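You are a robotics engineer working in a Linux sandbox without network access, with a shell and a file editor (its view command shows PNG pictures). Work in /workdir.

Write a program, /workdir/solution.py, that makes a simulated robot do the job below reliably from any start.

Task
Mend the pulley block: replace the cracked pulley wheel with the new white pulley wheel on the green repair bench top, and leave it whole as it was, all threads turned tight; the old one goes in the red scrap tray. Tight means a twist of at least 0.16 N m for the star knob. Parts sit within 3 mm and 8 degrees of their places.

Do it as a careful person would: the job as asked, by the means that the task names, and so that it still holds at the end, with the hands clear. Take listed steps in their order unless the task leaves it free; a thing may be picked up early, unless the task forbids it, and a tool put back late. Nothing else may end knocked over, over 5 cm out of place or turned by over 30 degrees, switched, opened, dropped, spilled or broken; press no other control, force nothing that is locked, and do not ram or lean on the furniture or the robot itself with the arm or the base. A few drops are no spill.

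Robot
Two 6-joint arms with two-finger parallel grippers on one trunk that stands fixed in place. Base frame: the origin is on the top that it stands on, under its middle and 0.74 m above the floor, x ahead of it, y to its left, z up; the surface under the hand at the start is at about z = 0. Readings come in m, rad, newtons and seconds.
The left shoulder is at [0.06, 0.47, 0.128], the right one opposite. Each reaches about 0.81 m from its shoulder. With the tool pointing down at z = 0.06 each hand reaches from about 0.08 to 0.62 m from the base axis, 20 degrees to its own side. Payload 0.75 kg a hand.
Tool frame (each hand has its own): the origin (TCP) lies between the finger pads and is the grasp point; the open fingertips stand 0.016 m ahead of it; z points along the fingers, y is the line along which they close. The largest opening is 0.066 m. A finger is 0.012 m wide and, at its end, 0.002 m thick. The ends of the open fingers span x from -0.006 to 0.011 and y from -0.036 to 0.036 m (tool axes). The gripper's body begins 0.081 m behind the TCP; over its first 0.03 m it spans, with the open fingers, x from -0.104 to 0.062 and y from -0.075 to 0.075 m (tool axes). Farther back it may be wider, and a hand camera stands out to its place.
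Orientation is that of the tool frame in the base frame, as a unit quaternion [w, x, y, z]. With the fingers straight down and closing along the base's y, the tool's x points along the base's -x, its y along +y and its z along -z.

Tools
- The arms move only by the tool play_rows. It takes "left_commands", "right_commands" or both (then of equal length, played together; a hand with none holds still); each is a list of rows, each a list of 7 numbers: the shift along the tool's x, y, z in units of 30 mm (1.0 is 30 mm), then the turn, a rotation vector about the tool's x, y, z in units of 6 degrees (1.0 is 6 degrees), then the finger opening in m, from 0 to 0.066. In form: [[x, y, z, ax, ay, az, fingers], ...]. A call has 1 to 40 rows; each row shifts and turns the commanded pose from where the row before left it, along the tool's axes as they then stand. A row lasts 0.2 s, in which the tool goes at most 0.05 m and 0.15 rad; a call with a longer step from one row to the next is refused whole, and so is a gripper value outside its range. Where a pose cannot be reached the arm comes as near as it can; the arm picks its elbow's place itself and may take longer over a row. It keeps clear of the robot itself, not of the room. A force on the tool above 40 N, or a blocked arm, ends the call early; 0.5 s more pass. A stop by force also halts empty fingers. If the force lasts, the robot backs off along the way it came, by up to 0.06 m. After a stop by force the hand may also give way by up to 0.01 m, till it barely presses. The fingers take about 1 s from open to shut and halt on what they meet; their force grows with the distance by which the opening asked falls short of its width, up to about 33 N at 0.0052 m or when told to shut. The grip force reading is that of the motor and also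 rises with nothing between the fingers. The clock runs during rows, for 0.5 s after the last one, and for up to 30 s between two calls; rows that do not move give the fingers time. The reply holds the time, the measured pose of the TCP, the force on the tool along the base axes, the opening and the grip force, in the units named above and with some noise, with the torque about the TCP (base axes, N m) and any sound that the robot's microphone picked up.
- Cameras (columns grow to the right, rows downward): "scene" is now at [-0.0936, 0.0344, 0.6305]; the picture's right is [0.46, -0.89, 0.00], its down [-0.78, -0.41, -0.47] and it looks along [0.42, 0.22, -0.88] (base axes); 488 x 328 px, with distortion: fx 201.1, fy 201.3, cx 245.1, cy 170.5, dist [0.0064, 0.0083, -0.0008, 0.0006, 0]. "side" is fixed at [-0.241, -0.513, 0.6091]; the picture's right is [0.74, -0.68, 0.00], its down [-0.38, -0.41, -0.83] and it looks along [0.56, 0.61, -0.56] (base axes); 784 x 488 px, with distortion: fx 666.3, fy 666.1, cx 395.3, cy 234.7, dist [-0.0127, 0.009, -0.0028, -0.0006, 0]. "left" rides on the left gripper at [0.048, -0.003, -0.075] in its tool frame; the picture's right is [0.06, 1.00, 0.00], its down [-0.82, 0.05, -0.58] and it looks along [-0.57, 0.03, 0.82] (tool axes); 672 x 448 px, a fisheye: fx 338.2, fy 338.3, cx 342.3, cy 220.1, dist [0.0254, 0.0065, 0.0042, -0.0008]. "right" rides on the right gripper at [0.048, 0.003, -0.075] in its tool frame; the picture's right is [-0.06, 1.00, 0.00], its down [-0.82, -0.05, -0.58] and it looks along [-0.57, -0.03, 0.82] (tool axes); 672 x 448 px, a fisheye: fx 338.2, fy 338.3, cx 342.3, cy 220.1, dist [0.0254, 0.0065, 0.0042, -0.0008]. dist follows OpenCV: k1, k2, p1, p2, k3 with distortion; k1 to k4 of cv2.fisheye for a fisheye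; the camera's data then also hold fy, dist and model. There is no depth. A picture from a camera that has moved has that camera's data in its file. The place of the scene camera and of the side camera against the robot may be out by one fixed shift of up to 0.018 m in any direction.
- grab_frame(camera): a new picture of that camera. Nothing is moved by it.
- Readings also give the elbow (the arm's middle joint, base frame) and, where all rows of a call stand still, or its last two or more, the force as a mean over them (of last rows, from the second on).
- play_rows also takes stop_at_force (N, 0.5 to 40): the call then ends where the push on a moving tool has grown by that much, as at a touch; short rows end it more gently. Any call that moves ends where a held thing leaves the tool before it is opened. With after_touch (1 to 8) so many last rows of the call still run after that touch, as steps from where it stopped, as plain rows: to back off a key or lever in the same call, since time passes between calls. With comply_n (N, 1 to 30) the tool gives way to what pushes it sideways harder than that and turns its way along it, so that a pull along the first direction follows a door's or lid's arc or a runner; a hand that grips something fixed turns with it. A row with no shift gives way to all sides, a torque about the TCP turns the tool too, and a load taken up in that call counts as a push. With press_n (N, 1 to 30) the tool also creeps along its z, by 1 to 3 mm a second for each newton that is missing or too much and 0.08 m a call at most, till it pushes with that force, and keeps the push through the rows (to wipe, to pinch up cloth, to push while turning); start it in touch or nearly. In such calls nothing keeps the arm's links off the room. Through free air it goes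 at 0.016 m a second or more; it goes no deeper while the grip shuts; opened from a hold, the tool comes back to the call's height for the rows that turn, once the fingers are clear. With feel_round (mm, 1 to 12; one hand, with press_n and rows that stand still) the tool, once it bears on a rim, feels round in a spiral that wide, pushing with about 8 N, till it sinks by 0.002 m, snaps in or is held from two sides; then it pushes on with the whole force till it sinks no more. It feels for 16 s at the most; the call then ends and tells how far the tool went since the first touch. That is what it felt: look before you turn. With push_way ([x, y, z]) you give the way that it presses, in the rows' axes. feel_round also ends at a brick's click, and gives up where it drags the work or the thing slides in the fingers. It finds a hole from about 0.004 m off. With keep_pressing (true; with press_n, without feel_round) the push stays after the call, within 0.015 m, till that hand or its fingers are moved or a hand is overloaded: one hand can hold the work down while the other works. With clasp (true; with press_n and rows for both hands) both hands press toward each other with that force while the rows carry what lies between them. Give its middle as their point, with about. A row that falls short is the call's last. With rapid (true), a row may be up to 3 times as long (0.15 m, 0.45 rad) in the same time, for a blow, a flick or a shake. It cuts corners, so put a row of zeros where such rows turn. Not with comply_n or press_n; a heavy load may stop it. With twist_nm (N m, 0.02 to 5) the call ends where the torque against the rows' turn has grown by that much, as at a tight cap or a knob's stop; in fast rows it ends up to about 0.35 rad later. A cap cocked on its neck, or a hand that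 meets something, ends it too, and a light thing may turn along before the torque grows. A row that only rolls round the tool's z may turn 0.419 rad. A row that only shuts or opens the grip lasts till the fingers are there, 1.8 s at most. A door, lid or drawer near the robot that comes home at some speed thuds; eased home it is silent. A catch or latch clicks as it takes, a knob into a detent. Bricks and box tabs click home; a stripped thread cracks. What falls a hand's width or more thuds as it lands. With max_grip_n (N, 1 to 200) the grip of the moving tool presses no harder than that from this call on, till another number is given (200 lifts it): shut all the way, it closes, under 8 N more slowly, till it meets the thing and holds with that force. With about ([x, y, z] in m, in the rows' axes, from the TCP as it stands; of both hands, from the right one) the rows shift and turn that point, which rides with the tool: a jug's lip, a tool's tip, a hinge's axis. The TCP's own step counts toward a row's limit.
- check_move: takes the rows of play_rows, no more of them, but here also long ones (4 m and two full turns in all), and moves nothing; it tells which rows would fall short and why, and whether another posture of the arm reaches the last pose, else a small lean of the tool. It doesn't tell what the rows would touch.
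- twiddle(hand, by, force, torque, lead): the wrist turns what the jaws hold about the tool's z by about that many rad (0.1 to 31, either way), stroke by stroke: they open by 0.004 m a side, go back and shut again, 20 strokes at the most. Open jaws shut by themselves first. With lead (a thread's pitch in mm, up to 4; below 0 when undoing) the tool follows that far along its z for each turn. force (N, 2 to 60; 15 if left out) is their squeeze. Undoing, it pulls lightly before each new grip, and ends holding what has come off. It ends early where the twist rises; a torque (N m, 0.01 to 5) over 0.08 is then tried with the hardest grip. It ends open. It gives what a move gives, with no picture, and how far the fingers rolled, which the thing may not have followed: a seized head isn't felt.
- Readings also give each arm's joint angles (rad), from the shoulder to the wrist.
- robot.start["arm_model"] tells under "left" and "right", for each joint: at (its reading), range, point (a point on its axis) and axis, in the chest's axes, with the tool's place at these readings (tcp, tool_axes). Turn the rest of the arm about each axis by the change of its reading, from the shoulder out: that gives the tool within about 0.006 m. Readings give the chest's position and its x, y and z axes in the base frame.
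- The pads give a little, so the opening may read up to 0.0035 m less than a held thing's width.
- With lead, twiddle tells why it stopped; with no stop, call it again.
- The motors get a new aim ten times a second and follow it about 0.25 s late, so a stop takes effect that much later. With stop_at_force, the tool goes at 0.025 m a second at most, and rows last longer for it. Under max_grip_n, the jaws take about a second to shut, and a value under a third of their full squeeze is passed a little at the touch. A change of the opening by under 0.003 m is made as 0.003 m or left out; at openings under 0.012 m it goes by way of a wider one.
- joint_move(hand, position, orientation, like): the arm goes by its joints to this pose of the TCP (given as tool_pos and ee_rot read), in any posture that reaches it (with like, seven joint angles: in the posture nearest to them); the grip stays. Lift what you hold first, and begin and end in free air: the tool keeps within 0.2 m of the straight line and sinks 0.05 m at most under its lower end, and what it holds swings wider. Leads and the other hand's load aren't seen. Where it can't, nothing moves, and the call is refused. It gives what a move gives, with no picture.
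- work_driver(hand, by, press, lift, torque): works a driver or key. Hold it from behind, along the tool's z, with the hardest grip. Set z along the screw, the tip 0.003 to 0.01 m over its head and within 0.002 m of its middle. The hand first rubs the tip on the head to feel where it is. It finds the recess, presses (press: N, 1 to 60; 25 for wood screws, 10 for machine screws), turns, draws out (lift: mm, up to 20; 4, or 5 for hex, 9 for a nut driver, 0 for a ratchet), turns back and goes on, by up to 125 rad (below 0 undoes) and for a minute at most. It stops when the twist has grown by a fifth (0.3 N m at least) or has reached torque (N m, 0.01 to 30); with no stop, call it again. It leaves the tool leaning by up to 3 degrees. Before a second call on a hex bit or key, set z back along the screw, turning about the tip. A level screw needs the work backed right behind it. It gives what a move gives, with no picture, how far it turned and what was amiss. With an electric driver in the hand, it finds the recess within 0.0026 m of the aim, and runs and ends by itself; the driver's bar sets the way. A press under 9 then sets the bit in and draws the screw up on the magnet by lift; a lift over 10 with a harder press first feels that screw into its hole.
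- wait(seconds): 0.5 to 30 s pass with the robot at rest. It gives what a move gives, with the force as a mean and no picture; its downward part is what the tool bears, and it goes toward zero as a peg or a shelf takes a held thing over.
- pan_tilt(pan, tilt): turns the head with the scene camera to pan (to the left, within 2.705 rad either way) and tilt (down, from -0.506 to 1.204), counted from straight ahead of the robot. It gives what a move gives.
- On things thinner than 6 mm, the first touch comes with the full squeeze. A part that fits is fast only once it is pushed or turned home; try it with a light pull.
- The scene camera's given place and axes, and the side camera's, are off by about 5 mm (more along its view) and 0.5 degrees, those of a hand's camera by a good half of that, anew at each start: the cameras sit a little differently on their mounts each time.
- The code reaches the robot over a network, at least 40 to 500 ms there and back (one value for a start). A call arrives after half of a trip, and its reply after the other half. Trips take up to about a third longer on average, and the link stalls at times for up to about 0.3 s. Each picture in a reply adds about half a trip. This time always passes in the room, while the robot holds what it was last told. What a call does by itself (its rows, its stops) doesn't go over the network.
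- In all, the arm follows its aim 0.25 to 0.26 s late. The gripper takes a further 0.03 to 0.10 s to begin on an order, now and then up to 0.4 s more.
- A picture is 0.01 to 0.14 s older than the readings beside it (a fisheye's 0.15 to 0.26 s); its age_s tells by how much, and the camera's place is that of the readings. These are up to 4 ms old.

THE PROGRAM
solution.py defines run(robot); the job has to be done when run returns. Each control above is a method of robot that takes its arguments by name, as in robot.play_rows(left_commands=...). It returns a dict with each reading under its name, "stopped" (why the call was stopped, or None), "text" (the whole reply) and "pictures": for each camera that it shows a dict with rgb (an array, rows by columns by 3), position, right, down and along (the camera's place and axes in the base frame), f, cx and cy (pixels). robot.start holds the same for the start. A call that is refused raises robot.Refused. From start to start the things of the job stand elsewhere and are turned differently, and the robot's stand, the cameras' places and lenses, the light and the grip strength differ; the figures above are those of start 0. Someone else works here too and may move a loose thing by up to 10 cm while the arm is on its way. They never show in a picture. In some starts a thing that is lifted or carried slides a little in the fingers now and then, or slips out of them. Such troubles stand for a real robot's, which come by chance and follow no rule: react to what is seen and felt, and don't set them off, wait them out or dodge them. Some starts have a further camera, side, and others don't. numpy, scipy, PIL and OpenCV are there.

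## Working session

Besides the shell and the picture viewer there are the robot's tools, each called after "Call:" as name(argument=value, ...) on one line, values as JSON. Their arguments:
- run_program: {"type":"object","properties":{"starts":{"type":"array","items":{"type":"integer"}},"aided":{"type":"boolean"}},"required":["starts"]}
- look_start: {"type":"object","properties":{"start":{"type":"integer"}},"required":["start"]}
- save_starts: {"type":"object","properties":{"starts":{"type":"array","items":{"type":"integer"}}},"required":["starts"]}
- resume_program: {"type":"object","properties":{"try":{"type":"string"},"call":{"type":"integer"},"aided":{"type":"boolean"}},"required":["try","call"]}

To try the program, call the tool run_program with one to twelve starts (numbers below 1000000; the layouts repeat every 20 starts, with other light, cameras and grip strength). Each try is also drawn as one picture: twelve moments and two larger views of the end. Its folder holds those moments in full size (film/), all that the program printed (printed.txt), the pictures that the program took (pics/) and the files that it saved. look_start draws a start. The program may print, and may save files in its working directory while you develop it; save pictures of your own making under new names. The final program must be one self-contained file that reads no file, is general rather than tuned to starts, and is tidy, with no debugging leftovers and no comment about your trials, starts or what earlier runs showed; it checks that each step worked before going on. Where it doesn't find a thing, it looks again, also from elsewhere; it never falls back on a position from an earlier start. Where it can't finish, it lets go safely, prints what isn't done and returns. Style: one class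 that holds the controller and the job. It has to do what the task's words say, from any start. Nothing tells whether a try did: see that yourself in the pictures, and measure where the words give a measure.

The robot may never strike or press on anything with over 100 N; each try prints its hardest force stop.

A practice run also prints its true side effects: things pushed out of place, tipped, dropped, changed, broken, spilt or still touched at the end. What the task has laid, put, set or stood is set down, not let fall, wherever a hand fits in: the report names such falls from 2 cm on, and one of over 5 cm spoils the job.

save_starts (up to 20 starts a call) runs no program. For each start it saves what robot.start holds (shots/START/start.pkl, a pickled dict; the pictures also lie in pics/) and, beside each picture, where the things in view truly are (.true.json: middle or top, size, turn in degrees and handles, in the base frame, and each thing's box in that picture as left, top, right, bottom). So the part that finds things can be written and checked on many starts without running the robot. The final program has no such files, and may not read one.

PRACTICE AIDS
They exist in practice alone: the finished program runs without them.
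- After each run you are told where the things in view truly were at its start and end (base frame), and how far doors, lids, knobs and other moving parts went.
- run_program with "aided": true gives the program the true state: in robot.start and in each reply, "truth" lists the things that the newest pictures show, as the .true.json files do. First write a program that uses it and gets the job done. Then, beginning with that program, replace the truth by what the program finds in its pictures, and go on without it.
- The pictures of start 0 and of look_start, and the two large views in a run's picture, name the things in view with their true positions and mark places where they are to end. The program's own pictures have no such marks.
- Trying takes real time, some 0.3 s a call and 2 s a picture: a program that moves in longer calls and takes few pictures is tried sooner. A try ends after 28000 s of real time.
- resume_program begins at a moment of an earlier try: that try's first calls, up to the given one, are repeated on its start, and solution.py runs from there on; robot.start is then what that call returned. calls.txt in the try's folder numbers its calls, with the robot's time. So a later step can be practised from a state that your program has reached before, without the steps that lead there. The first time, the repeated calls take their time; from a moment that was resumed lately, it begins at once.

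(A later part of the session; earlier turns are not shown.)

```bash
cd /workdir && sed -n 860,1330p job.py
```

```text
        pic, camera = self.snap(arm), self.camera(arm)
        hidden = self.finger_mask(arm, pic)
        if arm.held and arm.held is not part:
            load = placed(self.where(arm.held), SHAPES[arm.held.kind])
            hidden |= shadow(pic, camera, [grown(s, 0.002) for s in load])
        return viewed(pic, camera, hidden, self.solids([part]))

    def camera(self, arm):
        return self.tool(arm) @ self.mount(arm)

    def finger_mask(self, arm, pic):
        """The pixels that the fingers cover."""
        mask = np.zeros(pic['rgb'].shape[:2], np.uint8)
        for s in (-1, 1):
            rim = [(0.0181, 0.09, -0.034), (0.0138, 0.0131, -0.009), (0.0095, 0, TIP), (-0.0009, 0, TIP),
                   (-0.0189, 0.005, -0.034), (-0.04, 0.008, -0.08), (-0.04, 0.09, -0.08)]
            rim = np.array(rim) * [1, s, 1] + [0, s * arm.width / 2, 0]
            rim = np.vstack([np.linspace(a, b, 8) for a, b in zip(rim, np.roll(rim, -1, 0))])
            cv2.fillPoly(mask, [project(pic, apply(inv(self.mount(arm)), rim)).astype(np.int32)], 1)
        return cv2.dilate(mask, np.ones((9, 9))) > 0

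    def see_fingers(self, arm, pic):
        """Measures how the camera sits on the hand from the outline of the empty fingers."""
        points, tangents = finger_edges(arm.width)
        x, prior = arm.calibration[6:12], np.diag(self.SPREAD[6:12] ** -2)
        for reach in (25, 15, 10, 6, 4):
            pixels, normal = normals(pic, arm.mount @ pose(x[:3], x[3:]), points, tangents)
            offsets = np.arange(-reach - 4, reach + 4.01, 0.5)
            colours = profiles(pic, pixels, normal, offsets)
            rise = gaussian_filter1d(np.log(colours.mean(2) + 10), 2, axis=1, order=1) * np.exp(-(offsets / reach) ** 2)
            offset, good = refine_edge(colours, offsets, rise[:, 8:-8].argmax(1) + 8)
            edges = SimpleNamespace(pixels=(pixels + offset[:, None] * normal)[good], normal=normal[good])
            x, information, r = robust_step(
                lambda v: misfit(pic, arm.mount @ pose(v[:3], v[3:]), points[good], edges), x, prior, reach / 6)
        if (abs(r) < 0.6).sum() > 0.7 * len(points):
            arm.finger_views.append((x, information))
            self.calibrate(arm)

    def solids(self, without=()):
        """The model of everything known, in the world."""
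        return CRADLE + [s for part in self.parts.values() if not part.lost and not any(part is p for p in without)
                         for s in placed(self.where(part), SHAPES[part.kind])]

    def where(self, part):
        for arm in self.arms.values():
            if arm.held is part:
                return self.tool(arm) @ part.in_hand
        return part.T

    @staticmethod
    def coarse_turn(pic, camera, solids, hidden, span):
        """Turns the camera so that the model's colours fall best on the picture's."""
        rows, columns = hidden.shape
        grid = np.mgrid[2:columns:7, 2:rows:7]
        D = rays(pic, grid.reshape(2, -1).T)
        who = cast(solids, camera[:3, 3], D @ camera[:3, :3].T)[1]
        near = cv2.dilate((who >= 0).reshape(grid.shape[1:]).astype(np.uint8), np.ones((5, 5))).ravel() > 0
        material, D = np.array([s.material for s in solids] + [0])[who][near], D[near]
        tints = cv2.GaussianBlur(tint(pic['rgb']), (0, 0), 1.5)
        alike = np.exp(-0.5 * (((tints[:, :, None] - TINTS) / [0.25, 0.18, 0.25]) ** 2).sum(-1))
        alike[hidden] = 0.35
        alike = np.pad(alike, ((1, 1), (1, 1), (0, 0)), constant_values=0.35)
        best = np.zeros(3)
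        for step, n in ((0.04, span), (0.0133, 2)):
            turns = best + np.mgrid[-n:n + 1, -n:n + 1, -min(n, 4):min(n, 4) + 1].reshape(3, -1).T * step
            pixels = project(pic, np.einsum('nj,gjk->gnk', D, Rotation.from_rotvec(turns).as_matrix()))
            column, row = np.moveaxis((np.rint(pixels).astype(int) + 1).clip(0, [columns + 1, rows + 1]), -1, 0)
            best = turns[alike[row, column, material].mean(1).argmax()]
        return camera @ pose(turn=best)

    def see_block(self, arm, pic):
        """Locates the hand's camera against the block and adds that view to the arm's calibration."""
        camera, hidden = self.camera(arm), self.finger_mask(arm, pic)
        solids = self.solids(without=[part for part in self.parts.values() if not part.seated])
        wanted = [i for i, s in enumerate(solids) if MATERIALS[s.material] in ('lime', 'cradle')]
        rough = len(arm.views) < 3
        if rough:
            camera = self.coarse_turn(pic, camera, solids, hidden, 4 if arm.views else 7)
        prior = np.diag(np.repeat([0.02, 0.1] if rough else [0.003, 0.015], 3) ** -2)
        x = np.zeros(6)
        for reach in (12, 8, 5, 3, 3) if rough else (6, 3, 3):
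            edges = match_edges(pic, camera @ pose(x[:3], x[3:]), solids, wanted, reach, hidden)
            if edges is None or len(edges.points) < 40:
                return False
            x, information, r = robust_step(
                lambda v: misfit(pic, camera @ pose(v[:3], v[3:]), edges.points, edges), x, prior, 0.2 * reach)
        if (abs(r) < 1).sum() < 0.6 * edges.tried:
            return False
        covariance = inv(information + 1e-2 * prior) + np.diag(np.repeat([0.0003, 0.002], 3) ** 2)
        arm.views.append((arm.q, camera @ pose(x[:3], x[3:]), np.linalg.cholesky(inv(covariance)).T))
        self.calibrate(arm)
        return True

    def calibrate(self, arm):
        def residuals(c):
            mount = self.mount(arm, c)
            return np.concatenate([root @ twist(inv(seen) @ self.tool(arm, q, c) @ mount)
                                   for q, seen, root in arm.views] + [c / self.SPREAD])

        for _ in range(2):
            r, J = jacobian(residuals, arm.calibration)
            information, slope = J.T @ J, J.T @ r
            for x, finger_information in arm.finger_views[-3:]:
                information[6:12, 6:12] += finger_information
                slope[6:12] += finger_information @ (arm.calibration[6:12] - x)
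            arm.calibration = arm.calibration - solve(information, slope)

    def see_wheels(self, arm, pic):
        """Notes how brown the block's two wheels are; the cracked one is not white."""
        view = viewed(pic, self.camera(arm), self.finger_mask(arm, pic), self.solids())
        for end in (-1, 1):
            self.brownness[end] += coloured(view, 'brown', 0.025, (0, end * AXLE_Y, 0.045)).sum()

    def see_plate(self, arm):
        """Measures where the axle under the hand stands, as the block has some play in its cradle."""
        plate = self.parts['plate']
        view, axle = self.look(arm, plate), pose((0, np.sign(self.tool(arm)[1, 3]) * AXLE_Y, 0))
        solids = placed(inv(axle), SHAPES['plate'])
        poses = poses_about(axle, [0.002, 0.002, 0, 0, 0, 0], [0.0004] * 6)
        scores = edge_scores(view, [s for s in solids if norm(s.T[:2, 3]) < 0.01], axle, poses)
        T, share = fit_rims(view, solids, poses[scores.argmax()], np.array([0.001, 0.001, 0, 0, 0, 0.005]))
        plate.T = T @ inv(axle) if share > 0.46 else pose()
        self.plate_seen_by = arm
        return view

    def see_held(self, arm):
        """Measures how the held part sits between the fingers."""
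        part = arm.held
        view, solids, T = self.look(arm, part), SHAPES[part.kind], raised(self.where(part), -slack(part) / 2)
        spans = [0.012, 0, 0.005 + slack(part) / 2, 0, 0, 0]
        spread = [0.003, 0.0004, 0.002, 0, 0.005, 0.03 * (part.kind in YAW_SEARCH)]
        found, share = best_pose(view, solids, T, spans, [0.0005] * 6, spread)
        if share < 0.8:
            spans[4], spread[4] = 0.42, 0.05
            tilted, more = best_pose(view, solids, T, spans, [0.0007] * 3 + [0.06] * 3, spread)
            tilt = abs(twist(inv(T) @ tilted)[4])
            if more > share + 0.1 + 0.3 * tilt and (part.kind != 'knob' or tilt > 0.08):
                found, share = tilted, more
        if share > 0.45:
            part.in_hand = inv(self.tool(arm)) @ found
        return view

    def fit_part(self, view, part, T, reach=0.004):
        """The upright pose near T that fits a part best, and the share of its edges that show there."""
        (span, step), view.solids = YAW_SEARCH.get(part.kind, (0, 1)), self.solids([part])
        return best_pose(view, SHAPES[part.kind], T, [reach, reach, 0, 0, 0, span], [0.0008] * 5 + [step],
                         [0.002, 0.002, 0.0005, 0, 0, span])

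    def locate(self, arm, part, half=0.05):
        """Looks for a part where it is thought to be, then on the bench round about; tells whether it was found."""
        view = self.look(arm, part)
        T, share = self.fit_part(view, part, part.T)
        if not part.seated and share < 0.75:
            others, tray = tops(view.solids), self.parts['tray']
            for score, guess in sightings(view.pic, view.camera, view.hidden, FACES[part.kind], part.T[:2, 3], half):
                if part is not tray and covers(FACES['tray'], apply(inv(tray.T), guess[:3, 3])):
                    guess = raised(guess, TRAY_FLOOR)
                if score > 0.35 and part_clearance(guess, part.kind, others[others[:, 2] > 0.006]) > -0.004:
                    T, share = max((T, share), self.fit_part(view, part, guess, 0.003 + 0.05 * FACES[part.kind].a),
                                   key=lambda fit: fit[1])
        as_left = part.seated or part.kind != 'knob' and norm((T - part.T)[:3, 3]) < 0.005
        if share < (0.4 if as_left else 0.58):
            return False
        part.T, part.lost = T, False
        self.clutter = self.clutter[~covers(FACES[part.kind], apply(inv(T), self.clutter), 0.025)]
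        return True

    def is_seated(self, view, part):
        """Whether a part shows in its seat. A spacer's edges are too like those of the wheel under it to tell."""
        T, share = self.fit_part(view, part, self.resting(part), 0.002)
        if part.kind == 'spacer':
            share = sum(coloured(view, 'brass', radius, raised(T, z)[:3, 3]).sum()
                        for radius, z in ((0.008, 0.008), (0.01, 0.004))) / 15
        part.T, part.seated, part.lost = (T, True, False) if share > 0.4 else (part.T, False, True)
        return part.seated

    def is_bare(self, view, part, T):
        """Whether the bench is bare where the held part is to go; what stands there is noted as clutter."""
        grid = square_grid((0, 0, 0), 0.105, 0.003).reshape(-1, 3)
        points, eye = apply(T, grid[covers(FACES[part.kind], grid, 0.014)]), view.camera[:3, 3]
        ways = (points - eye) / norm(points - eye, axis=1)[:, None]
        pixels = project(view.pic, apply(inv(view.camera), points))
        behind = cast([grown(s, 0.003) for s in self.solids()], eye, ways)[1] >= 0
        seen = inside(pixels, view.hidden) & ~behind
        column, row = pixels[seen].astype(int).T
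        strange = points[seen][~looks_like(view.pic, 'bench')[row, column]]
        if len(strange) < 10:
            return True
        self.clutter = np.vstack([self.clutter, strange + [0, 0, 0.03]])
        return False

    # ---- the bench ----

    def add_part(self, name, kind, T, seated=True):
        """A part has a pose, a seat in the block and, if it is a knob, some turn of its thread engaged."""
        self.parts[name] = SimpleNamespace(kind=kind, label=name if isinstance(name, str) else kind, T=T, seat=T,
                                           seated=seated, lost=False, in_hand=None, spot=None, thread=THREAD)

    def survey(self):
        """Finds the block, the tray, the new wheel and the free bench with the scene camera."""
        self.parts = {}
        self.add_part('plate', 'plate', pose())
        self.add_part('cover', 'cover', pose((0, 0, 0.054), (0, 0, np.pi / 2)))
        for end in (-1, 1):
            for kind, z in (('wheel', 0.028), ('spacer', 0.046), ('washer', 0.062), ('knob', 0.071)):
                self.add_part((kind, end), kind, pose((0, end * AXLE_Y, z), (0, 0, np.pi / 2)))
        self.call_on(None)
        for pan, tilt in ((0, 1.0), (0.4, 0.8), (-0.4, 0.8)):
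            view = self.overview(pan, tilt, pose())
            (score, cover), (tray_score, tray), (wheel_score, wheel) = (
                sightings(view.pic, view.camera, view.hidden, FACES[kind], (0.25, 0), 0.42, floor)[0]
                for kind, floor in (('cover', 0.054), ('tray', 0), ('wheel', 0)))
            block, share = best_pose(view, self.solids(), pose((*cover[:2, 3], 0), (0, 0, heading(cover) - np.pi / 2)),
                                     [0.016, 0.012, 0, 0, 0, 0.2], [0.002] * 5 + [0.02], [0.003, 0.003, 0, 0, 0, 0.03])
            if min(score + 0.15, tray_score, wheel_score) > 0.85 and share > 0.3:
                break
        else:
            raise RuntimeError('the block, the tray and the new wheel were not all seen')
        self.world = inv(block)
        for arm in self.arms.values():
            arm.base = self.world
        self.add_part('tray', 'tray', self.world @ tray, False)
        self.add_part('new wheel', 'wheel', self.world @ wheel, False)
        self.map_bench(view.pic, self.world @ view.camera)

    def overview(self, pan, tilt, base):
        """A picture from the head, with its camera's pose for this pose of the base."""
        self.note(self.robot.pan_tilt(pan=pan, tilt=tilt))
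        pic = balanced(self.robot.grab_frame(camera='scene')['pictures']['scene'])
        return viewed(pic, base @ camera_pose(pic), np.zeros(pic['rgb'].shape[:2], bool), [])

    def map_bench(self, pic, camera):
        """Notes where the bench is bare, and takes all else that is not a part for a steep heap."""
        grid = square_grid((0, 0, 0), MAP_HALF, MAP_CELL)
        green = from_above(pic, camera, 2.0 * looks_like(pic, 'bench') - 1, grid)
        ways = (grid - camera[:3, 3]).reshape(-1, 3)
        known = cast(self.solids(), camera[:3, 3], ways / norm(ways, axis=1)[:, None])[1].reshape(green.shape) >= 0
        strange = (green < 0) & (distance_transform_edt(~known) > 4)
        strange = cv2.morphologyEx(strange.astype(np.uint8), cv2.MORPH_OPEN, np.ones((2, 2))) > 0
        depth = distance_transform_edt(strange) * MAP_CELL
        heaps = (grid + (0.015 + 2.7 * depth)[..., None] * [0, 0, 1])[strange & (depth < 0.1)]
        self.clutter = np.vstack([heaps, tops(self.columns(0.032))])
        self.bare = (green != 0) & ~strange
        self.spots = grid[::2, ::2][distance_transform_edt(self.bare)[::2, ::2] * MAP_CELL > 0.035]

    def columns(self, radius):
        """The head's post and the arms' feet."""
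        feet = [(0, 0)] + [arm.pivots[0][:2] for arm in self.arms.values()]
        return placed(self.base(self.arms['left']), [solid('cyl', radius, 0, 0, 0.2, 'black', (*at, 0)) for at in feet])

    def obstacles(self, without=()):
        held = [arm.held for arm in self.arms.values()]
        return np.vstack([self.clutter, tops(self.solids(without=[*without, *held]))])

    def stretch(self, arm, T):
        """Distance from the shoulder to the wrist with the tool at this pose."""
        return norm(apply(T, np.array([0, 0, -0.2])) - apply(self.base(arm), arm.pivots[1]))

    def drawn_in(self, arm, T, stretch):
        """This pose, or the nearest one on its level that stretches the arm no farther than that."""
        way = (apply(self.base(arm), arm.pivots[0]) - T[:3, 3]) * [1, 1, 0]
        while self.stretch(arm, T) > stretch:
            T = pose(0.002 * way / norm(way)) @ T
        return T

    def facing(self, arm, T, roll=0.0):
        """Joint readings whose first and last bring a tool that points down in line with T, near this roll."""
        x, y = (apply(inv(self.base(arm)), T[:3, 3]) - arm.pivots[0])[:2]
        q = arm.at.copy()
        q[0] += np.arctan2(y, x) - np.arctan2(*(arm.home[:3, 3] - arm.pivots[0])[1::-1])
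        spin = heading(self.base(arm) @ self.forward(arm, q)[0]) - heading(T)
        q[5] = roll + wrapped(q[5] + arm.roll_sign * spin - roll)
        return q

    def posture(self, arm, T):
        """Joint readings that reach a pose comfortably, or None."""
        seed = self.facing(arm, T)
        q = self.joints_for(arm, T, seed) if 0.2 < self.stretch(arm, T) < 0.588 and abs(seed[5]) < 2.6 else None
        return q if q is not None and abs(q[5]) < 2.2 else None

    def can_reach(self, arm, *poses):
        return all(self.posture(arm, T) is not None for T in poses)

    def clearance(self, arm, T, points):
        if not arm.held:
            return hand_clearance(T, arm.opening, points)
        sunk = raised(stood_up(T @ arm.held.in_hand, arm.held.kind), 0.005 - slack(arm.held))
        return min(hand_clearance(T, arm.width, points), part_clearance(sunk, arm.held.kind, points))

    def travel(self, arm, goal):
        """Takes the hand, pointing down, over all that stands in the way to the goal."""
        start, points = self.tool(arm), self.obstacles()
        if not self.can_reach(arm, goal):
            raise RuntimeError(f'a place is out of reach of the {arm.name} arm')
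        turns = self.facing(arm, goal) - self.facing(arm, start, arm.q[5])
        spin = turns[0] - arm.roll_sign * turns[5]
        spin += wrapped(heading(goal) - heading(start) - spin)
        way = goal[:3, 3] - start[:3, 3]
        count = int(np.ceil(max(norm(way[:2]) / 0.022, abs(spin) / 0.11, 1)))
        path = []
        for share in np.arange(count + 1) / count:
            T = downward(start[:3, 3] + share * way, heading(start) + share * spin)
            T[2, 3] = max(T[2, 3], TIP + 0.04)
            while T[2, 3] < 0.14 and self.clearance(arm, raised(T, -0.005), points) < 0.012:
                T[2, 3] += 0.005
            path.append(T)
        heights = maximum_filter1d([T[2, 3] for T in path], 3)
        self.move(arm, *(self.drawn_in(arm, raised(T, z - T[2, 3]), 0.598) for T, z in zip(path, heights)), goal)

    def rest(self, arm):
        """Takes an arm out of the way, to its own side."""
        place = apply(self.base(arm), arm.pivots[0] * [1, 1, 0] + [0.2, -0.08 * arm.side, 0.2])
        if norm(self.tool(arm)[:3, 3] - place) > 0.03:
            self.travel(arm, downward(place, heading(self.base(arm)) - arm.side * np.pi / 4))

    def call_on(self, arm):
        for other in self.arms.values():
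            if other is not arm:
                self.rest(other)

    def learn_arm(self, arm):
        """Calibrates an arm from views of the block."""
        self.call_on(arm)
        self.see_fingers(arm, balanced(self.robot.start['pictures'][arm.name]))
        s, along = arm.side, -arm.side * np.pi / 2
        views = [((0, 0.09, 0.18), 0), ((-0.09, 0.03, 0.15), 1.57), ((0, 0.16, 0.1), 0), ((0.03, 0.09, 0.15), -0.6),
                 ((0, 0, 0.135), 0), ((-0.05, 0.1, 0.2), 0.6), ((-0.03, 0.14, 0.14), 0.3), ((0.02, 0.05, 0.18), -0.3)]
        for (x, y, z), turn in views:
            self.travel(arm, self.drawn_in(arm, downward((x, s * y, z), along + s * turn), 0.57))
            pic = self.snap(arm)
            self.see_fingers(arm, pic)
            if self.see_block(arm, pic):
                self.see_wheels(arm, pic)
            if len(arm.views) >= 5 and arm.finger_views:
                return
        raise RuntimeError(f'the {arm.name} hand did not get a good sight of the block')

    def grasps(self, arm, kind, T):
        """The hand's reachable poses on a part that stands at T, the best first."""
        grip, options = GRIPS[kind], []
        points = self.obstacles(without=[part for part in self.parts.values() if part.T is T])
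        for turn in np.arange(0, 2 * np.pi - 0.01, grip.symmetry):
            G = T @ pose(turn=(0, 0, turn)) @ grip.tool
            q = self.posture(arm, raised(G, 0.04))
            if q is not None:
                options.append((min(hand_clearance(G, grip.opening, points), 0.02) - 0.003 * abs(q[5]), G))
        return [G for _, G in sorted(options, key=lambda option: -option[0])]

    def over_seat(self, arm, part):
        """The hand's pose on a part in its seat, with the fingers across the block."""
        seat = self.parts['plate'].T @ part.seat
        return downward(seat[:3, 3], heading(seat) - (arm.side + 1) * np.pi / 2) @ np.diag([-1.0, 1, -1, 1])

    def free_spot(self, part, arms):
        """A pose near the block where these arms can put a part down and take it again."""
        kept = [tops(placed(p.spot, SHAPES[p.kind])) for p in self.parts.values()
                if p.spot is not None and p is not part]
        kept += [tops(placed(T, SHAPES['wheel'])) for T in self.exchange if len(arms) == 1]
        gone = [p for p in self.parts.values() if p is part or p.seated and p.kind == 'knob' != part.kind]
        points, grip = np.vstack([self.obstacles(without=gone), *kept]), GRIPS[part.kind]
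        spans = np.array([norm((self.spots - apply(self.base(arm), arm.pivots[0]))[:, :2], axis=1) for arm in arms])
        order = norm(self.spots - (0 if part.spot is None else part.spot[:3, 3]), axis=1).argsort()
        spots = self.spots[order[((spans > 0.2) & (spans < 0.545))[:, order].all(0)]]
        turns = np.radians([-90, -45, 0, -135])
        for room, far in ((0.025, 0.26), (0.014, 0.28), (0.01, 0.5)):
            for spot in spots[norm(spots, axis=1) < far]:
                near = points[abs(points - spot)[:, :2].max(1) < 0.16]
                poses = [next((T for T in (pose(spot, (0, 0, arm.side * turn)) for turn in turns)
                               if part_clearance(T, part.kind, near) > 1.6 * room
                               and hand_clearance(T @ grip.tool, grip.opening, near) > room
                               and self.can_reach(arm, T @ grip.tool)), None) for arm in arms]
                if all(T is not None for T in poses):
                    return poses[0]
        raise RuntimeError('there is no room on the bench')

    # ---- stray parts ----

    def search(self, part):
        """Finds a part that is not where it was thought to be, and sees that it stands where it can be taken."""
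        if part.lost and part.kind != 'tray' and norm((part.T - part.seat)[:2, 3]) < 0.03 and self.fell_home(part):
            return
        for _ in range(5):
            part.lost = True
            arm, upright = self.find(part)
            if part.kind == 'tray' or upright and self.has_room(part, self.grasps(arm, part.kind, part.T)):
                part.lost = False
                return
            self.bring_out(arm, part)
        raise RuntimeError(f'the {part.label} does not come to stand on the bench')

    def bring_out(self, arm, part):
        """Gets a part out into the open from where it lies; it has to be sought again after that."""
        part.lost = True
        self.call_on(arm)
        G, room = self.stray_grasp(arm, part)
        if room < 0.002 and part.kind != 'knob' and stood_up(part.T, part.kind)[2, 3] < 0.007:
            self.drag_out(arm, part)
        else:
            self.pick_stray(arm, part, G)
            self.tip_out(arm)

    def nearer_arm(self, place):
        return min(self.arms.values(), key=lambda arm: self.stretch(arm, downward(place, 0)) - 0.1 * (arm is self.main))

    def with_clues(self, view, part):
        """Notes for each pixel whether it speaks for a part (1), against it (-1) or tells nothing (0): the robot
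        hides it, or what was there before may have the part's colour too."""
        rows, columns = view.hidden.shape
        guises, eye = GUISES[MATERIALS[FACES[part.kind].material]], view.camera[:3, 3]
        grid = np.mgrid[1:rows:3, 1:columns:3][::-1]
        view.solids = self.solids([part]) + self.columns(0.05)
        view.rays = rays(view.pic, grid.reshape(2, -1).T) @ view.camera[:3, :3].T
        view.depth, who = cast(view.solids, eye, view.rays)
        alike = np.array([bool(GUISES[MATERIALS[s.material]] & guises) for s in view.solids])
        doubtful = np.where(who < 0, ~on_map(self.bare, eye + view.rays * view.depth[:, None]), alike[who])
        doubtful = cv2.resize(doubtful.reshape(grid.shape[1:]).astype(np.uint8), (columns, rows))
        own, glint = taken_for(view.pic['tint'], guises), (view.pic['tint'][..., 2] > 1.87) & ('brass' in guises)
        bore = np.ones((1 + 30 * (FACES[part.kind].hole > 0),) * 2)
        against = cv2.morphologyEx((~own & ~glint).astype(np.float32), cv2.MORPH_OPEN, bore)
        view.clues = np.where(own, cv2.dilate(doubtful, np.ones((7, 7))) == 0, -against) * ~view.hidden
        return view

    def look_round(self, part, place):
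        """Views of a place from up to three sides."""
        arm, points, views = self.nearer_arm(place), self.obstacles(), []
        self.call_on(arm)
        arm.opening = arm.opening if arm.held else OPEN
        x, y, _ = place - apply(self.base(arm), arm.pivots[0])
        for turn in np.array([-1.2, 0, 1.2]) * np.sign(self.rolled(arm) or 1):
            for z in (0.125, 0.15, 0.19):
                T = self.drawn_in(arm, downward((*place[:2], z), np.arctan2(y, x) + turn) @ pose((0.045, 0, 0)), 0.58)
                if self.can_reach(arm, T) and self.clearance(arm, raised(T, -0.015), points) > 0.012:
                    self.travel(arm, T)
                    views.append(self.with_clues(self.look(arm, part), part))
                    break
        return views

    def lookouts(self, part):
        """Views in which to seek a part: from where it was, from the head, then from all round the block."""
        yield part.T[:3, 3], self.look_round(part, part.T[:3, 3]), 0.25
        self.call_on(None)
        yield np.zeros(3), [self.with_clues(self.overview(0, 1.1, self.world), part)], 0.45
        for place in np.array([(0, 0, 0), (0.08, 0.2, 0), (-0.1, 0.2, 0), (-0.1, -0.15, 0), (0.08, -0.15, 0)]):
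            yield place, self.look_round(part, place), 0.25

    def find(self, part):
        """Finds the pose in which a part lies; gives the arm that has seen it, and whether it is upright."""
        for centre, views, half in self.lookouts(part):
            for place in likely_places(views, part.kind, centre, half, self.bare) if views else []:
                close = views
                if norm((place - centre)[:2]) > 0.03 or len(views) < 2:
                    close = self.look_round(part, place)
                for spot in likely_places(close, part.kind, place, 0.04, self.bare)[:1] if len(close) > 1 else []:
                    T, overlap = lying_pose(close, part.kind, spot)
                    upright = self.upright_pose(part, T, close, overlap > 0.65) if overlap > 0.4 else None
                    if upright is not None or overlap > 0.65:
                        part.T = T if upright is None else upright
                        return self.nearer_arm(centre if close is views else place), upright is not None
        raise RuntimeError(f'the {part.label} is nowhere to be seen')

    def upright_pose(self, part, T, views, sure):
        """The pose in which a part stands if the edges near its silhouette's pose T are an upright one's, or None."""
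        upright = stood_up(T, part.kind)
        upright[2, 3] = support(self.solids([part]), upright[:3, 3])
        fits = [self.fit_part(view, part, upright, 0.008) for view in views]
        level = sure and part.kind != 'knob' and T[2, 2] > 0.97 and abs(T[2, 3] - upright[2, 3]) < 0.005
        if np.median([share for _, share in fits]) < (0.45 if level else 0.62):
            return None
        return max(fits, key=lambda fit: fit[1])[0]

    def has_room(self, part, grasps):
```

```bash
cd /workdir && sed -n 1330,1600p job.py
```

```text
    def has_room(self, part, grasps):
        """Whether an upright part stands on the bench, with room for the hand in one of these grasps."""
        points = self.obstacles([part])
        return part.T[2, 3] < 0.007 and any(hand_clearance(G, GRIPS[part.kind].opening, points) > 0.001 for G in grasps)

    def stray_grasp(self, arm, part):
        """The hand's pose on a part however it lies, leaning clear of things and so that the part can be stood up,
        and the room that the hand has there."""
        centre, axis = apply(part.T, middle(part.kind)), part.T[:3, 2]
        floor, points = stood_up(part.T, part.kind)[2, 3], self.obstacles()
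        points = points[(norm((points - centre)[:, :2], axis=1) > 0.009) & (points[:, 2] > floor + 0.003)]
        way, count = (part.T[:3, 0], 2) if part.kind == 'cover' else (axis, 24)
        options = []
        for yaw in np.arctan2(way[1], way[0]) + np.arange(count) * 2 * np.pi / count:
            for lean in np.linspace(-LEAN, LEAN, 5):
                G = downward(centre, yaw) @ pose(turn=(0, lean, 0)) @ pose((-PAD_X, 0, -0.006))
                G = raised(G, max(floor + 0.002 - lowest(placed(G, FINGERTIPS)), 0))
                if self.can_reach(arm, G, raised(G, 0.05)):
                    askew = np.arccos(np.clip(-axis @ G[:3, 2], -1, 0.76)) + 0.2 * abs(lean) + 2 * abs(axis @ G[:3, 1])
                    room = min(hand_clearance(raised(G, z), GRIPS[part.kind].opening, points) for z in (0, 0.02))
                    options.append((min(room, 0.004 + room / 4, 0.007) - 0.003 * askew, G, room))
        if not options:
            raise RuntimeError(f'the {part.label} is out of reach')
        return max(options, key=lambda option: option[0])[1:]

    def pick_stray(self, arm, part, G):
        arm.opening = min(GRIPS[part.kind].opening + 0.004, OPEN)
        self.travel(arm, raised(G, 0.05))
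        self.lower_round(arm, part, G)
        if self.grip(arm, 0, max_grip_n=20) < 0.006:
            raise RuntimeError(f'the fingers did not close on the {part.label}')
        part.in_hand = inv(self.tool(arm)) @ part.T
        arm.held, arm.hold = part, min(arm.width, GRIPS[part.kind].width)
        self.move(arm, raised(G, 0.045), step=0.008)

    def drag_out(self, arm, part):
        """Draws a part that the fingers cannot get round into the open, with the shut fingertips on its top."""
        points, level, angles = self.obstacles(), stood_up(part.T, part.kind), np.arange(24) * np.pi / 12
        way = max(0.04 * np.c_[np.cos(angles), np.sin(angles), 0 * angles], key=lambda way: sum(
            min(part_clearance(pose(share * way) @ level, part.kind, points), 0.03) for share in (0.1, 0.3, 0.6, 1)))
        top = apply(part.T, middle(part.kind)) + (0, 0, middle(part.kind)[2])
        hands = [downward(top, yaw) @ pose((-PAD_X, 0, -TIP)) for yaw in angles]
        hands = [G for G in hands if self.can_reach(arm, raised(G, 0.04), pose(way) @ raised(G, 0.04))]
        if not hands:
            raise RuntimeError(f'the {part.label} is out of reach')
        G, arm.opening = max(hands, key=lambda G: hand_clearance(G, 0, points)), 0.0
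        self.travel(arm, raised(G, 0.04))
        self.move(arm, raised(G, 0.002), step=0.012, stop_at_force=22)
        self.move(arm, raised(G, -0.004), pose(way) @ raised(G, -0.004), step=0.005, learn=False)
        part.T = pose(way) @ part.T
        self.move(arm, pose(way) @ raised(G, 0.04), step=0.012)

    def tip_out(self, arm):
        """Puts a stray part down on open bench, as nearly upright as the hand can lean."""
        part, points = arm.held, self.obstacles()
        spans = norm((self.spots - apply(self.base(arm), arm.pivots[0]))[:, :2], axis=1)
        spots = self.spots[(spans > 0.25) & (spans < 0.47)]
        room = KDTree(points[:, :2]).query(spots[:, :2])[0]
        spot = spots[(room.clip(0, 0.13) - 0.1 * norm(spots, axis=1)).argmax()]
        options = []
        for yaw in np.arange(12) * np.pi / 6:
            G = downward(spot, yaw)
            axis = (G @ part.in_hand)[:3, 2]
            hinge = np.cross(axis, (0, 0, 1)) + 1e-9
            G = pose(turn=hinge / norm(hinge) * min(np.arccos(axis[2].clip(-1, 1)), LEAN)) @ G
            body = placed(G @ part.in_hand, BODIES[part.kind])
            G = pose(spot - apply(body[0].T, middle(part.kind)) * [1, 1, 0]) @ G
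            G = raised(G, -min(lowest(body), lowest(placed(G, FINGERTIPS)) - 0.002))
            if self.can_reach(arm, G, raised(G, 0.05)):
                room = min(hand_clearance(G, OPEN, points),
                           part_clearance(stood_up(G @ part.in_hand, part.kind), part.kind, points))
                options.append((min(room, 0.03) - 0.003 * abs(self.posture(arm, G)[5]), G))
        if not options:
            raise RuntimeError('there is no room on the bench')
        G = max(options, key=lambda option: option[0])[1]
        self.call_on(arm)
        self.travel(arm, raised(G, 0.05))
        self.move(arm, raised(G, 0.008), step=0.012)
        self.move(arm, G, step=0.004, learn=False)
        part.T, arm.held = pose(spot), None
        self.grip(arm, min(arm.width + 0.02, OPEN))
        self.move(arm, raised(G, 0.05), step=0.012)

    def fell_home(self, part):
        """Whether a part that slipped over its axle is now on that axle."""
        view = self.visit(self.main, part)
        part.thread = 0.0
        return self.is_seated(view, part)

    # ---- handling ----

    def reaches(self, arm, part):
        if part.seated:
            return self.stretch(arm, downward(part.T[:3, 3] * [1, 1, 0] + [0, 0, 0.13], 0)) < 0.585
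        return bool(self.grasps(arm, 'cracked' if part.kind == 'tray' else part.kind, part.T))

    def resting(self, part):
        """A part's pose on its axle; a knob stands as high as its thread is undone."""
        undone = THREAD - np.clip(part.thread, 0, THREAD) if part.kind == 'knob' else 0
        return raised(self.parts['plate'].T @ part.seat, undone * LEAD)

    def lose(self, arm):
        part = arm.held
        part.T, part.lost, arm.held = self.where(part), True, None
        self.plate_seen_by = None
        return part

    def lower_round(self, arm, part, G):
        """Brings the open fingers down round a part from just above it."""
        self.settle(arm, raised(G, FACES[part.kind].z1 + TIP + 0.01 - GRIPS[part.kind].tool[2, 3]), 0.0015, 0.004)
        self.move(arm, raised(G, 0.001), step=0.012, stop_at_force=22)
        self.settle(arm, G, 0.0012, 0.0011)
        if self.tool(arm)[2, 3] > G[2, 3] + 0.003:
            raise RuntimeError(f'the fingers did not get down round the {part.label}')

    def take(self, arm, part, G):
        self.lower_round(arm, part, G)
        self.close_on(arm, part)

    def close_on(self, arm, part):
        if abs(self.grip(arm, 0, max_grip_n=20) - GRIPS[part.kind].width) > 0.003:
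            raise RuntimeError(f'the fingers did not close on the {part.label}')
        x, _, z = apply(inv(self.tool(arm)), part.T[:3, 3])
        part.in_hand, part.seated = pose((x, 0, z)) @ np.diag([-1.0, 1, -1, 1]), False
        arm.held, arm.hold = part, GRIPS[part.kind].width

    def let_go(self, arm, floor):
        """Opens the fingers and draws them up clear of the part, which stands at this height."""
        part = arm.held
        T = self.where(part)
        part.T, arm.held = pose((*T[:2, 3], floor), (0, 0, heading(T))), None
        self.play(arm, [self.poised(arm, self.tool(arm))], still=0)
        self.grip(arm, GRIPS[part.kind].opening)
        self.rise(arm, max(floor + FACES[part.kind].z1, AXLE_TOP if part.seated else 0.032))

    def rise(self, arm, top):
        """Lifts the fingertips, and what they hold, straight up to above this height."""
        foot = self.where(arm.held)[2, 3] + 0.006 - slack(arm.held) if arm.held else self.tool(arm)[2, 3] - TIP
        if foot < top + 0.011:
            self.move(arm, raised(self.tool(arm), top + 0.012 - foot), step=0.006 if arm.held else 0.012)

    def hand_for(self, arm, T):
        """The tool's pose that brings the held part to T."""
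        return T @ inv(arm.held.in_hand)

    def set_down(self, arm, T):
        """Lowers the held part until it stands at T."""
        goal = self.hand_for(arm, T)
        error = self.move(arm, raised(goal, 0.005), step=0.008, learn=False)[2]
        for depth in (0.0015, 0.003, 0.005):
            if error < -0.004:
                break
            error = self.move(arm, raised(goal, -depth), step=0.004, learn=False)[2]
            if error < -0.001:
                break
        if self.where(arm.held)[2, 3] > T[2, 3] + 0.003:
            self.see_held(arm)
        if self.where(arm.held)[2, 3] > T[2, 3] + 0.004:
            raise RuntimeError(f'the {arm.held.label} did not come all the way down')

    def park(self, arm, *takers):
        """Puts the held part on the bench, within reach of these other arms too."""
        part = arm.held
        self.call_on(arm)
        for _ in range(5):
            T = self.free_spot(part, [arm, *takers])
            self.travel(arm, raised(T, 0.04) @ GRIPS[part.kind].tool)
            if self.is_bare(self.see_held(arm), part, T):
                break
        else:
            raise RuntimeError(f'no bare place was found for the {part.label}')
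        self.set_down(arm, T)
        self.let_go(arm, 0)
        part.spot = None
        if not self.locate(arm, part):
            self.search(part)

    def fetch(self, arm, part):
        """Picks a part up from the bench."""
        for _ in range(5):
            options, before = self.grasps(arm, part.kind, part.T), part.T
            if not options:
                raise RuntimeError(f'the {part.label} is out of reach of the {arm.name} arm')
            self.call_on(arm)
            arm.opening = GRIPS[part.kind].opening
            self.travel(arm, raised(options[0], 0.04))
            seen = self.locate(arm, part)
            if not (seen and self.has_room(part, self.grasps(arm, part.kind, part.T))):
                if seen and self.reaches(arm, part):
                    self.bring_out(arm, part)
                self.search(part)
                continue
            G = pose(part.T[:3, 3] - before[:3, 3]) @ options[0]
            G = self.lined_up(part, G) if part.kind in YAW_SEARCH else G
            if norm(part.T[:3, 3] - before[:3, 3]) < 0.012 and self.has_room(part, [G]):
                return self.take(arm, part, G)
        raise RuntimeError(f'the {part.label} does not stay in one place')

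    @staticmethod
    def lined_up(part, G):
        """The grasp on a part whose heading is nearest to that of G."""
        grip = GRIPS[part.kind]
        steps = np.round((heading(G) - heading(part.T)) / grip.symmetry)
        return part.T @ pose(turn=(0, 0, steps * grip.symmetry)) @ grip.tool

    def above_seat(self, arm, part, top):
        """Takes the open hand over a part's seat, the fingertips above this height; gives the grasp there."""
        self.call_on(arm)
        arm.opening = GRIPS[part.kind].opening
        G = self.over_seat(arm, part) @ GRIPS[part.kind].tool
        self.travel(arm, raised(G, top + TIP + 0.012 - G[2, 3]))
        return G

    def visit(self, arm, part):
        """Looks at the axle of a part from above."""
        self.above_seat(arm, part, AXLE_TOP + 0.025 * part.lost)
        return self.see_plate(arm)

    def take_off(self, arm, part):
        """Takes a part off its axle."""
        if part.kind == 'knob':
            self.unscrew(arm, part)
        else:
            self.visit(arm, part)
            part.T = self.resting(part)
            self.take(arm, part, self.over_seat(arm, part) @ GRIPS[part.kind].tool)
        self.plate_seen_by = None
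        self.rise(arm, AXLE_TOP)

    def get(self, arm, part):
        """Gets a part into this hand, by way of the other hand and the bench if it is out of reach."""
        other = self.helper if arm is self.main else self.main
        if not self.reaches(arm, part):
            (self.take_off if part.seated else self.fetch)(other, part)
            self.park(other, arm)
        (self.take_off if part.seated else self.fetch)(arm, part)

    def thread_on(self, arm, T, nudge):
        """Brings the held part over the axle's end, in line with its seat T, and lowers it by a few millimetres."""
        over = pose((*nudge, AXLE_TOP - T[2, 3])) @ T
        self.rise(arm, AXLE_TOP - 0.004)
        self.settle(arm, self.hand_for(arm, raised(over, 0.004 + slack(arm.held))), 0.0025, 0.005)
        self.see_held(arm)
        self.settle(arm, self.hand_for(arm, raised(over, 0.004)), 0.0006, 0.002)
        for depth in (0.002, 0.005, 0.0065):
            error = self.move(arm, self.hand_for(arm, raised(over, -depth)), step=0.003, learn=False)[2]
            if depth + error > 0.004 or error < -0.003:
                break

    def fit(self, arm):
        """Puts the held part on its axle."""
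        part, T = arm.held, self.over_seat(arm, arm.held)
        self.travel(arm, self.hand_for(arm, raised(T, AXLE_TOP + 0.007 + slack(part) - T[2, 3])))
        self.plate_seen_by = None
        for nudge in NUDGES:
            self.thread_on(arm, T, nudge)
            self.see_held(arm)
            if self.where(part)[2, 3] < AXLE_TOP - 0.0028:
                break
        else:
            raise RuntimeError(f'the {part.label} did not go on its axle')
        self.set_down(arm, pose((*nudge / 2, 0)) @ T)
        part.seated = True
        self.let_go(arm, T[2, 3])
        if not self.is_seated(self.see_plate(arm), part):
            raise RuntimeError(f'the {part.label} is not seen in its place')

    # ---- knobs ----

    @staticmethod
    def rolled(arm):
```

```bash
cd /workdir && sed -n 1600,1860p job.py
```

```text
    def rolled(arm):
        """How far the wrist is rolled, clockwise from above."""
        return arm.roll_sign * arm.q[5]

    def roll(self, arm, angle, start=None, **options):
        """Rolls the tool clockwise from above; before that, the fingers move and the command goes to this start."""
        count = int(np.ceil(abs(angle) / 0.41))
        rows = [arm.command] if abs(arm.width - arm.opening) > 0.01 and not arm.held else []
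        rows += [] if start is None else [start]
        start = rows[-1] if rows else arm.command
        rows += [start @ pose(turn=(0, 0, angle * (k + 1) / count)) for k in range(count)]
        return self.play(arm, rows, **options)

    def reach_knob(self, arm, part):
        """Lowers the open fingers round a knob on its axle."""
        part.T = pose(self.resting(part)[:3, 3], (0, 0, heading(part.T)))
        G = self.above_seat(arm, part, part.T[2, 3] + FACES['knob'].z1)
        if not self.locate(arm, part):
            part.seated, part.lost = False, True
            raise RuntimeError('a knob is not seen on its axle')
        self.lower_round(arm, part, self.lined_up(part, G))

    def wind_back(self, arm, part, way):
        """Lets go of a knob and rolls back by whole lobes, to where a stroke in this direction begins."""
        arm.opening = GRIPS['knob'].opening
        part.T = raised(part.T, self.resting(part)[2, 3] - part.T[2, 3])
        here, G = self.tool(arm), downward((part.T @ GRIPS['knob'].tool)[:3, 3], heading(self.tool(arm)))
        start = self.poised(arm, raised(G, np.clip(1.5 * (G[2, 3] - here[2, 3]), -0.004, 0.004)))
        self.roll(arm, -way * LOBE * np.floor((way * self.rolled(arm) + STROKE / 2 + 0.17) / LOBE), start, still=0)

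    def stroke(self, arm, part, angle, **options):
        """Grips a knob and turns it; tells whether it turned all the way."""
        arm.opening, before = 0 if arm.held else 0.028, self.rolled(arm)
        free = self.roll(arm, angle, still=1, max_grip_n=20 if arm.held else 15, **options)
        if arm.width < GRIPS['knob'].width - 0.003:
            raise RuntimeError('the fingers missed a knob')
        part.thread += self.rolled(arm) - before
        return free

    def is_fast(self, arm):
        """Whether the held knob resists a light pull."""
        level = self.tool(arm)
        friction = 150 * np.ptp(self.leads(arm, level)[:, 1])
        for pull in (0.005, 0.008, 0.011):
            risen = pull - self.move(arm, raised(level, pull), step=0.003, learn=False)[2]
            if -self.force(arm) > friction + 3:
                break
            if risen > 0.003:
                return False
        self.move(arm, level, learn=False, still=1)
        return True

    def unscrew(self, arm, part):
        """Undoes a knob and ends holding it; the fingers never open within a little of the thread's end."""
        self.reach_knob(arm, part)
        for _ in range(14):
            if part.thread > 0.7:
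                self.wind_back(arm, part, -1)
                angle = STROKE / 2 + self.rolled(arm)
                near_end = -1.5 < part.thread - angle < 0.9 and part.thread > 2
                self.stroke(arm, part, 1.5 - part.thread if near_end else -angle)
                continue
            part.T = raised(part.T, self.resting(part)[2, 3] - part.T[2, 3])
            self.close_on(arm, part)
            if not self.is_fast(arm):
                return
            part.thread, part.seated, arm.held = 0.5, True, None
            self.wind_back(arm, part, -1)
            self.stroke(arm, part, -np.pi, twist_nm=0.25)
        raise RuntimeError('a knob does not come off')

    def start_thread(self, arm):
        """Sets the held knob on its axle and turns it until its thread has caught."""
        part, T = arm.held, self.over_seat(arm, arm.held)
        self.travel(arm, self.hand_for(arm, raised(T, AXLE_TOP + 0.007 + slack(part) - T[2, 3])))
        self.plate_seen_by = None
        for nudge in NUDGES:
            self.rise(arm, AXLE_TOP - 0.004)
            self.roll(arm, -STROKE / 2 - self.rolled(arm), still=1)
            self.thread_on(arm, pose(T[:3, 3], (0, 0, heading(self.where(part)))), nudge)
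            if norm(part.in_hand[:2, 3]) > 0.003 or norm(part.in_hand[:2, 2]) > 0.07 or slack(part) < 0.011:
                raise RuntimeError('a knob sits askew in the fingers')
            part.thread = 0.0
            if self.stroke(arm, part, STROKE / 2 - self.rolled(arm), twist_nm=0.15) and self.is_fast(arm):
                part.T = pose((*self.where(part)[:2, 3] / 2 + T[:2, 3] / 2, self.resting(part)[2, 3]))
                part.seated, arm.held = True, None
                return
            self.roll(arm, -STROKE / 2 - self.rolled(arm), still=1, twist_nm=0.25)
        raise RuntimeError('the thread of a knob does not catch')

    def tighten(self, arm, part):
        """Runs a knob down, the fingers being round it, and turns it tight in small steps."""
        idle = []
        for _ in range(12):
            self.wind_back(arm, part, 1)
            angle = min(STROKE / 2 - self.rolled(arm), max(THREAD - 1.4 - part.thread, 0.05))
            if self.stroke(arm, part, angle, twist_nm=0.15) and angle > 3:
                idle.append(self.torque(arm))
                continue
            rest = min(np.median(idle), 0.15) if idle else 0.06
            while self.rolled(arm) < STROKE / 2 + 0.25 and part.thread < THREAD + 4 * np.pi:
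                self.stroke(arm, part, np.interp(self.torque(arm) - rest, [0.03, 0.06, 0.16], [0.2, 0.07, 0.045]))
                if self.torque(arm) > max(TIGHT, rest + 0.23):
                    return self.leave_knob(arm, part)
        raise RuntimeError('a knob does not get tight')

    def torque(self, arm):
        """The twist against a clockwise turn of the tool."""
        return self.reply[arm.name + '_ft_torque'][2]

    def leave_knob(self, arm, part):
        """Lets go of a tight knob and sees that it sits on its washer."""
        part.thread = THREAD
        part.T = pose((*part.T[:2, 3], part.seat[2, 3]), (0, 0, heading(self.tool(arm))))
        self.roll(arm, -0.03, still=1)
        self.grip(arm, GRIPS['knob'].opening)
        self.rise(arm, part.T[2, 3] + FACES['knob'].z1)
        if not self.locate(arm, part) or norm(part.T[:3, 3] - part.seat[:3, 3]) > 0.003:
            raise RuntimeError('a knob is not seen in its place')

    # ---- the job ----

    def prepare(self):
        """Finds everything, gets to know both arms and shares out the bench."""
        self.survey()
        ends = [downward((0, end * AXLE_Y, 0.13), 0) for end in (-1, 1)]
        self.main, self.helper = sorted(self.arms.values(), key=lambda arm: max(self.stretch(arm, T) for T in ends))
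        self.learn_arm(self.helper)
        self.learn_arm(self.main)
        self.end = max(self.brownness, key=self.brownness.get)
        if self.brownness[self.end] < 20 + 2 * self.brownness[-self.end]:
            raise RuntimeError('it is not clear which wheel is the cracked one')
        old = self.parts['wheel', self.end]
        old.kind, old.label, self.parts['new wheel'].seat = 'cracked', 'cracked wheel', old.seat
        self.share_bench()

    def share_bench(self):
        """Keeps a place free for passing parts from hand to hand, and one for each part that is laid aside."""
        self.exchange = []
        with suppress(RuntimeError):
            self.exchange = [self.free_spot(self.parts['wheel', self.end], [self.main, self.helper])]
        for name in ('cover', ('knob', -1), ('knob', 1), ('washer', -1), ('washer', 1), ('spacer', self.end)):
            self.parts[name].spot = self.free_spot(self.parts[name], [self.main])

    def lay_aside(self, part):
        if part.spot is not None:
            self.get(self.main, part)
            self.park(self.main)

    def scrap(self, part):
        tray = self.parts['tray']
        arm = max((self.main, self.helper), key=lambda arm: 2 * self.reaches(arm, tray) + self.reaches(arm, part))
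        self.get(arm, part)
        for _ in range(4):
            before, options = tray.T, self.grasps(arm, 'cracked', pose(tray.T[:3, 3] * [1, 1, 0] + [0, 0, TRAY_FLOOR]))
            if not options:
                raise RuntimeError('the tray is out of reach')
            self.call_on(arm)
            self.travel(arm, self.drawn_in(arm, raised(options[0], 0.05) @ pose((0.04, 0, 0)), 0.585))
            if not self.locate(arm, tray, 0.13):
                self.search(tray)
            elif norm(tray.T[:3, 3] - before[:3, 3]) < 0.035:
                break
        else:
            raise RuntimeError('the tray does not stay in one place')
        T = pose((*tray.T[:2, 3], TRAY_FLOOR), (0, 0, heading(options[0])))
        self.settle(arm, self.hand_for(arm, raised(T, 0.042)), 0.003, 0.004)
        self.see_held(arm)
        self.set_down(arm, T)
        self.let_go(arm, TRAY_FLOOR)
        if not self.locate(arm, part) or abs(apply(inv(tray.T), part.T[:3, 3])[:2]).max() > 0.035:
            raise RuntimeError('the cracked wheel is not seen in the tray')

    def put_back(self, part):
        arm = self.main
        if part.seated and part.kind == 'knob' and part.thread > np.pi:
            self.reach_knob(arm, part)
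            return self.tighten(arm, part)
        if part.seated and part.kind != 'knob':
            return
        if self.plate_seen_by is not arm and not part.seated:
            self.visit(arm, part)
        self.get(arm, part)
        if part.kind != 'knob':
            return self.fit(arm)
        self.start_thread(arm)
        self.tighten(arm, part)

    def free_hands(self):
        """Draws both hands clear of what they were at, and puts down what they hold."""
        for arm in self.arms.values():
            if not arm.held:
                self.grip(arm, min(OPEN, max(arm.width + 0.015, 0.036)))
            over_block = (abs(self.tool(arm)[:2, 3]) < [0.07, 0.13]).all()
            self.rise(arm, 0.108 if over_block and not arm.held else AXLE_TOP if over_block else 0.035)
            if arm.held:
                (self.tip_out if arm.held.lost else self.park)(arm)

    def persist(self, step, *part):
        """Does a step; where it goes wrong, gets back to known ground and tries again."""
        for attempt in range(5):
            try:
                if attempt:
                    self.free_hands()
                for missing in [p for p in self.parts.values() if p.lost]:
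                    self.search(missing)
                return step(*part)
            except (RuntimeError, self.robot.Refused) as trouble:
                print(f'Trying again, because {trouble}.')
        raise RuntimeError('that went wrong five times')

    def steps(self):
        far, parts = -self.main.side, self.parts
        outer = [parts[kind, end] for kind in ('knob', 'washer') for end in (far, -far)]
        inner = [parts['cover'], parts['spacer', self.end]]
        return ([('take off', self.lay_aside, part) for part in outer + inner]
                + [('scrap', self.scrap, parts['wheel', self.end])]
                + [('fit', self.put_back, part) for part in [parts['new wheel'], *inner[::-1], *outer[2:], *outer[:2]]])

    def mend(self):
        undone = ['the whole job']
        try:
            self.persist(self.prepare)
            steps = self.steps()
            undone = [f'{verb} the {part.label}' for verb, _, part in steps]
            for _, step, part in steps:
                self.persist(step, part)
                undone.pop(0)
            self.call_on(None)
        except (RuntimeError, self.robot.Refused) as trouble:
            print(f"Stopped, because {trouble}. Not done: {', '.join(undone) or 'moving the arms away'}.")
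            self.let_be()

    def let_be(self):
        """Leaves nothing in the hands, and the hands clear; what finds no free place is put down where it is."""
        with suppress(RuntimeError, self.robot.Refused):
            self.free_hands()
        try:
            for arm in (arm for arm in self.arms.values() if arm.held):
                T = stood_up(self.where(arm.held), arm.held.kind)
                floor = support(self.solids([arm.held]), T[:3, 3])
                with suppress(RuntimeError):
                    self.move(arm, raised(self.tool(arm), floor - T[2, 3]), step=0.008, stop_at_force=15)
                self.lose(arm)
            self.free_hands()
            self.call_on(None)
        except (RuntimeError, self.robot.Refused) as trouble:
            print(f'The hands are not clear, because {trouble}.')


def run(robot):
    PulleyMender(robot).mend()
```

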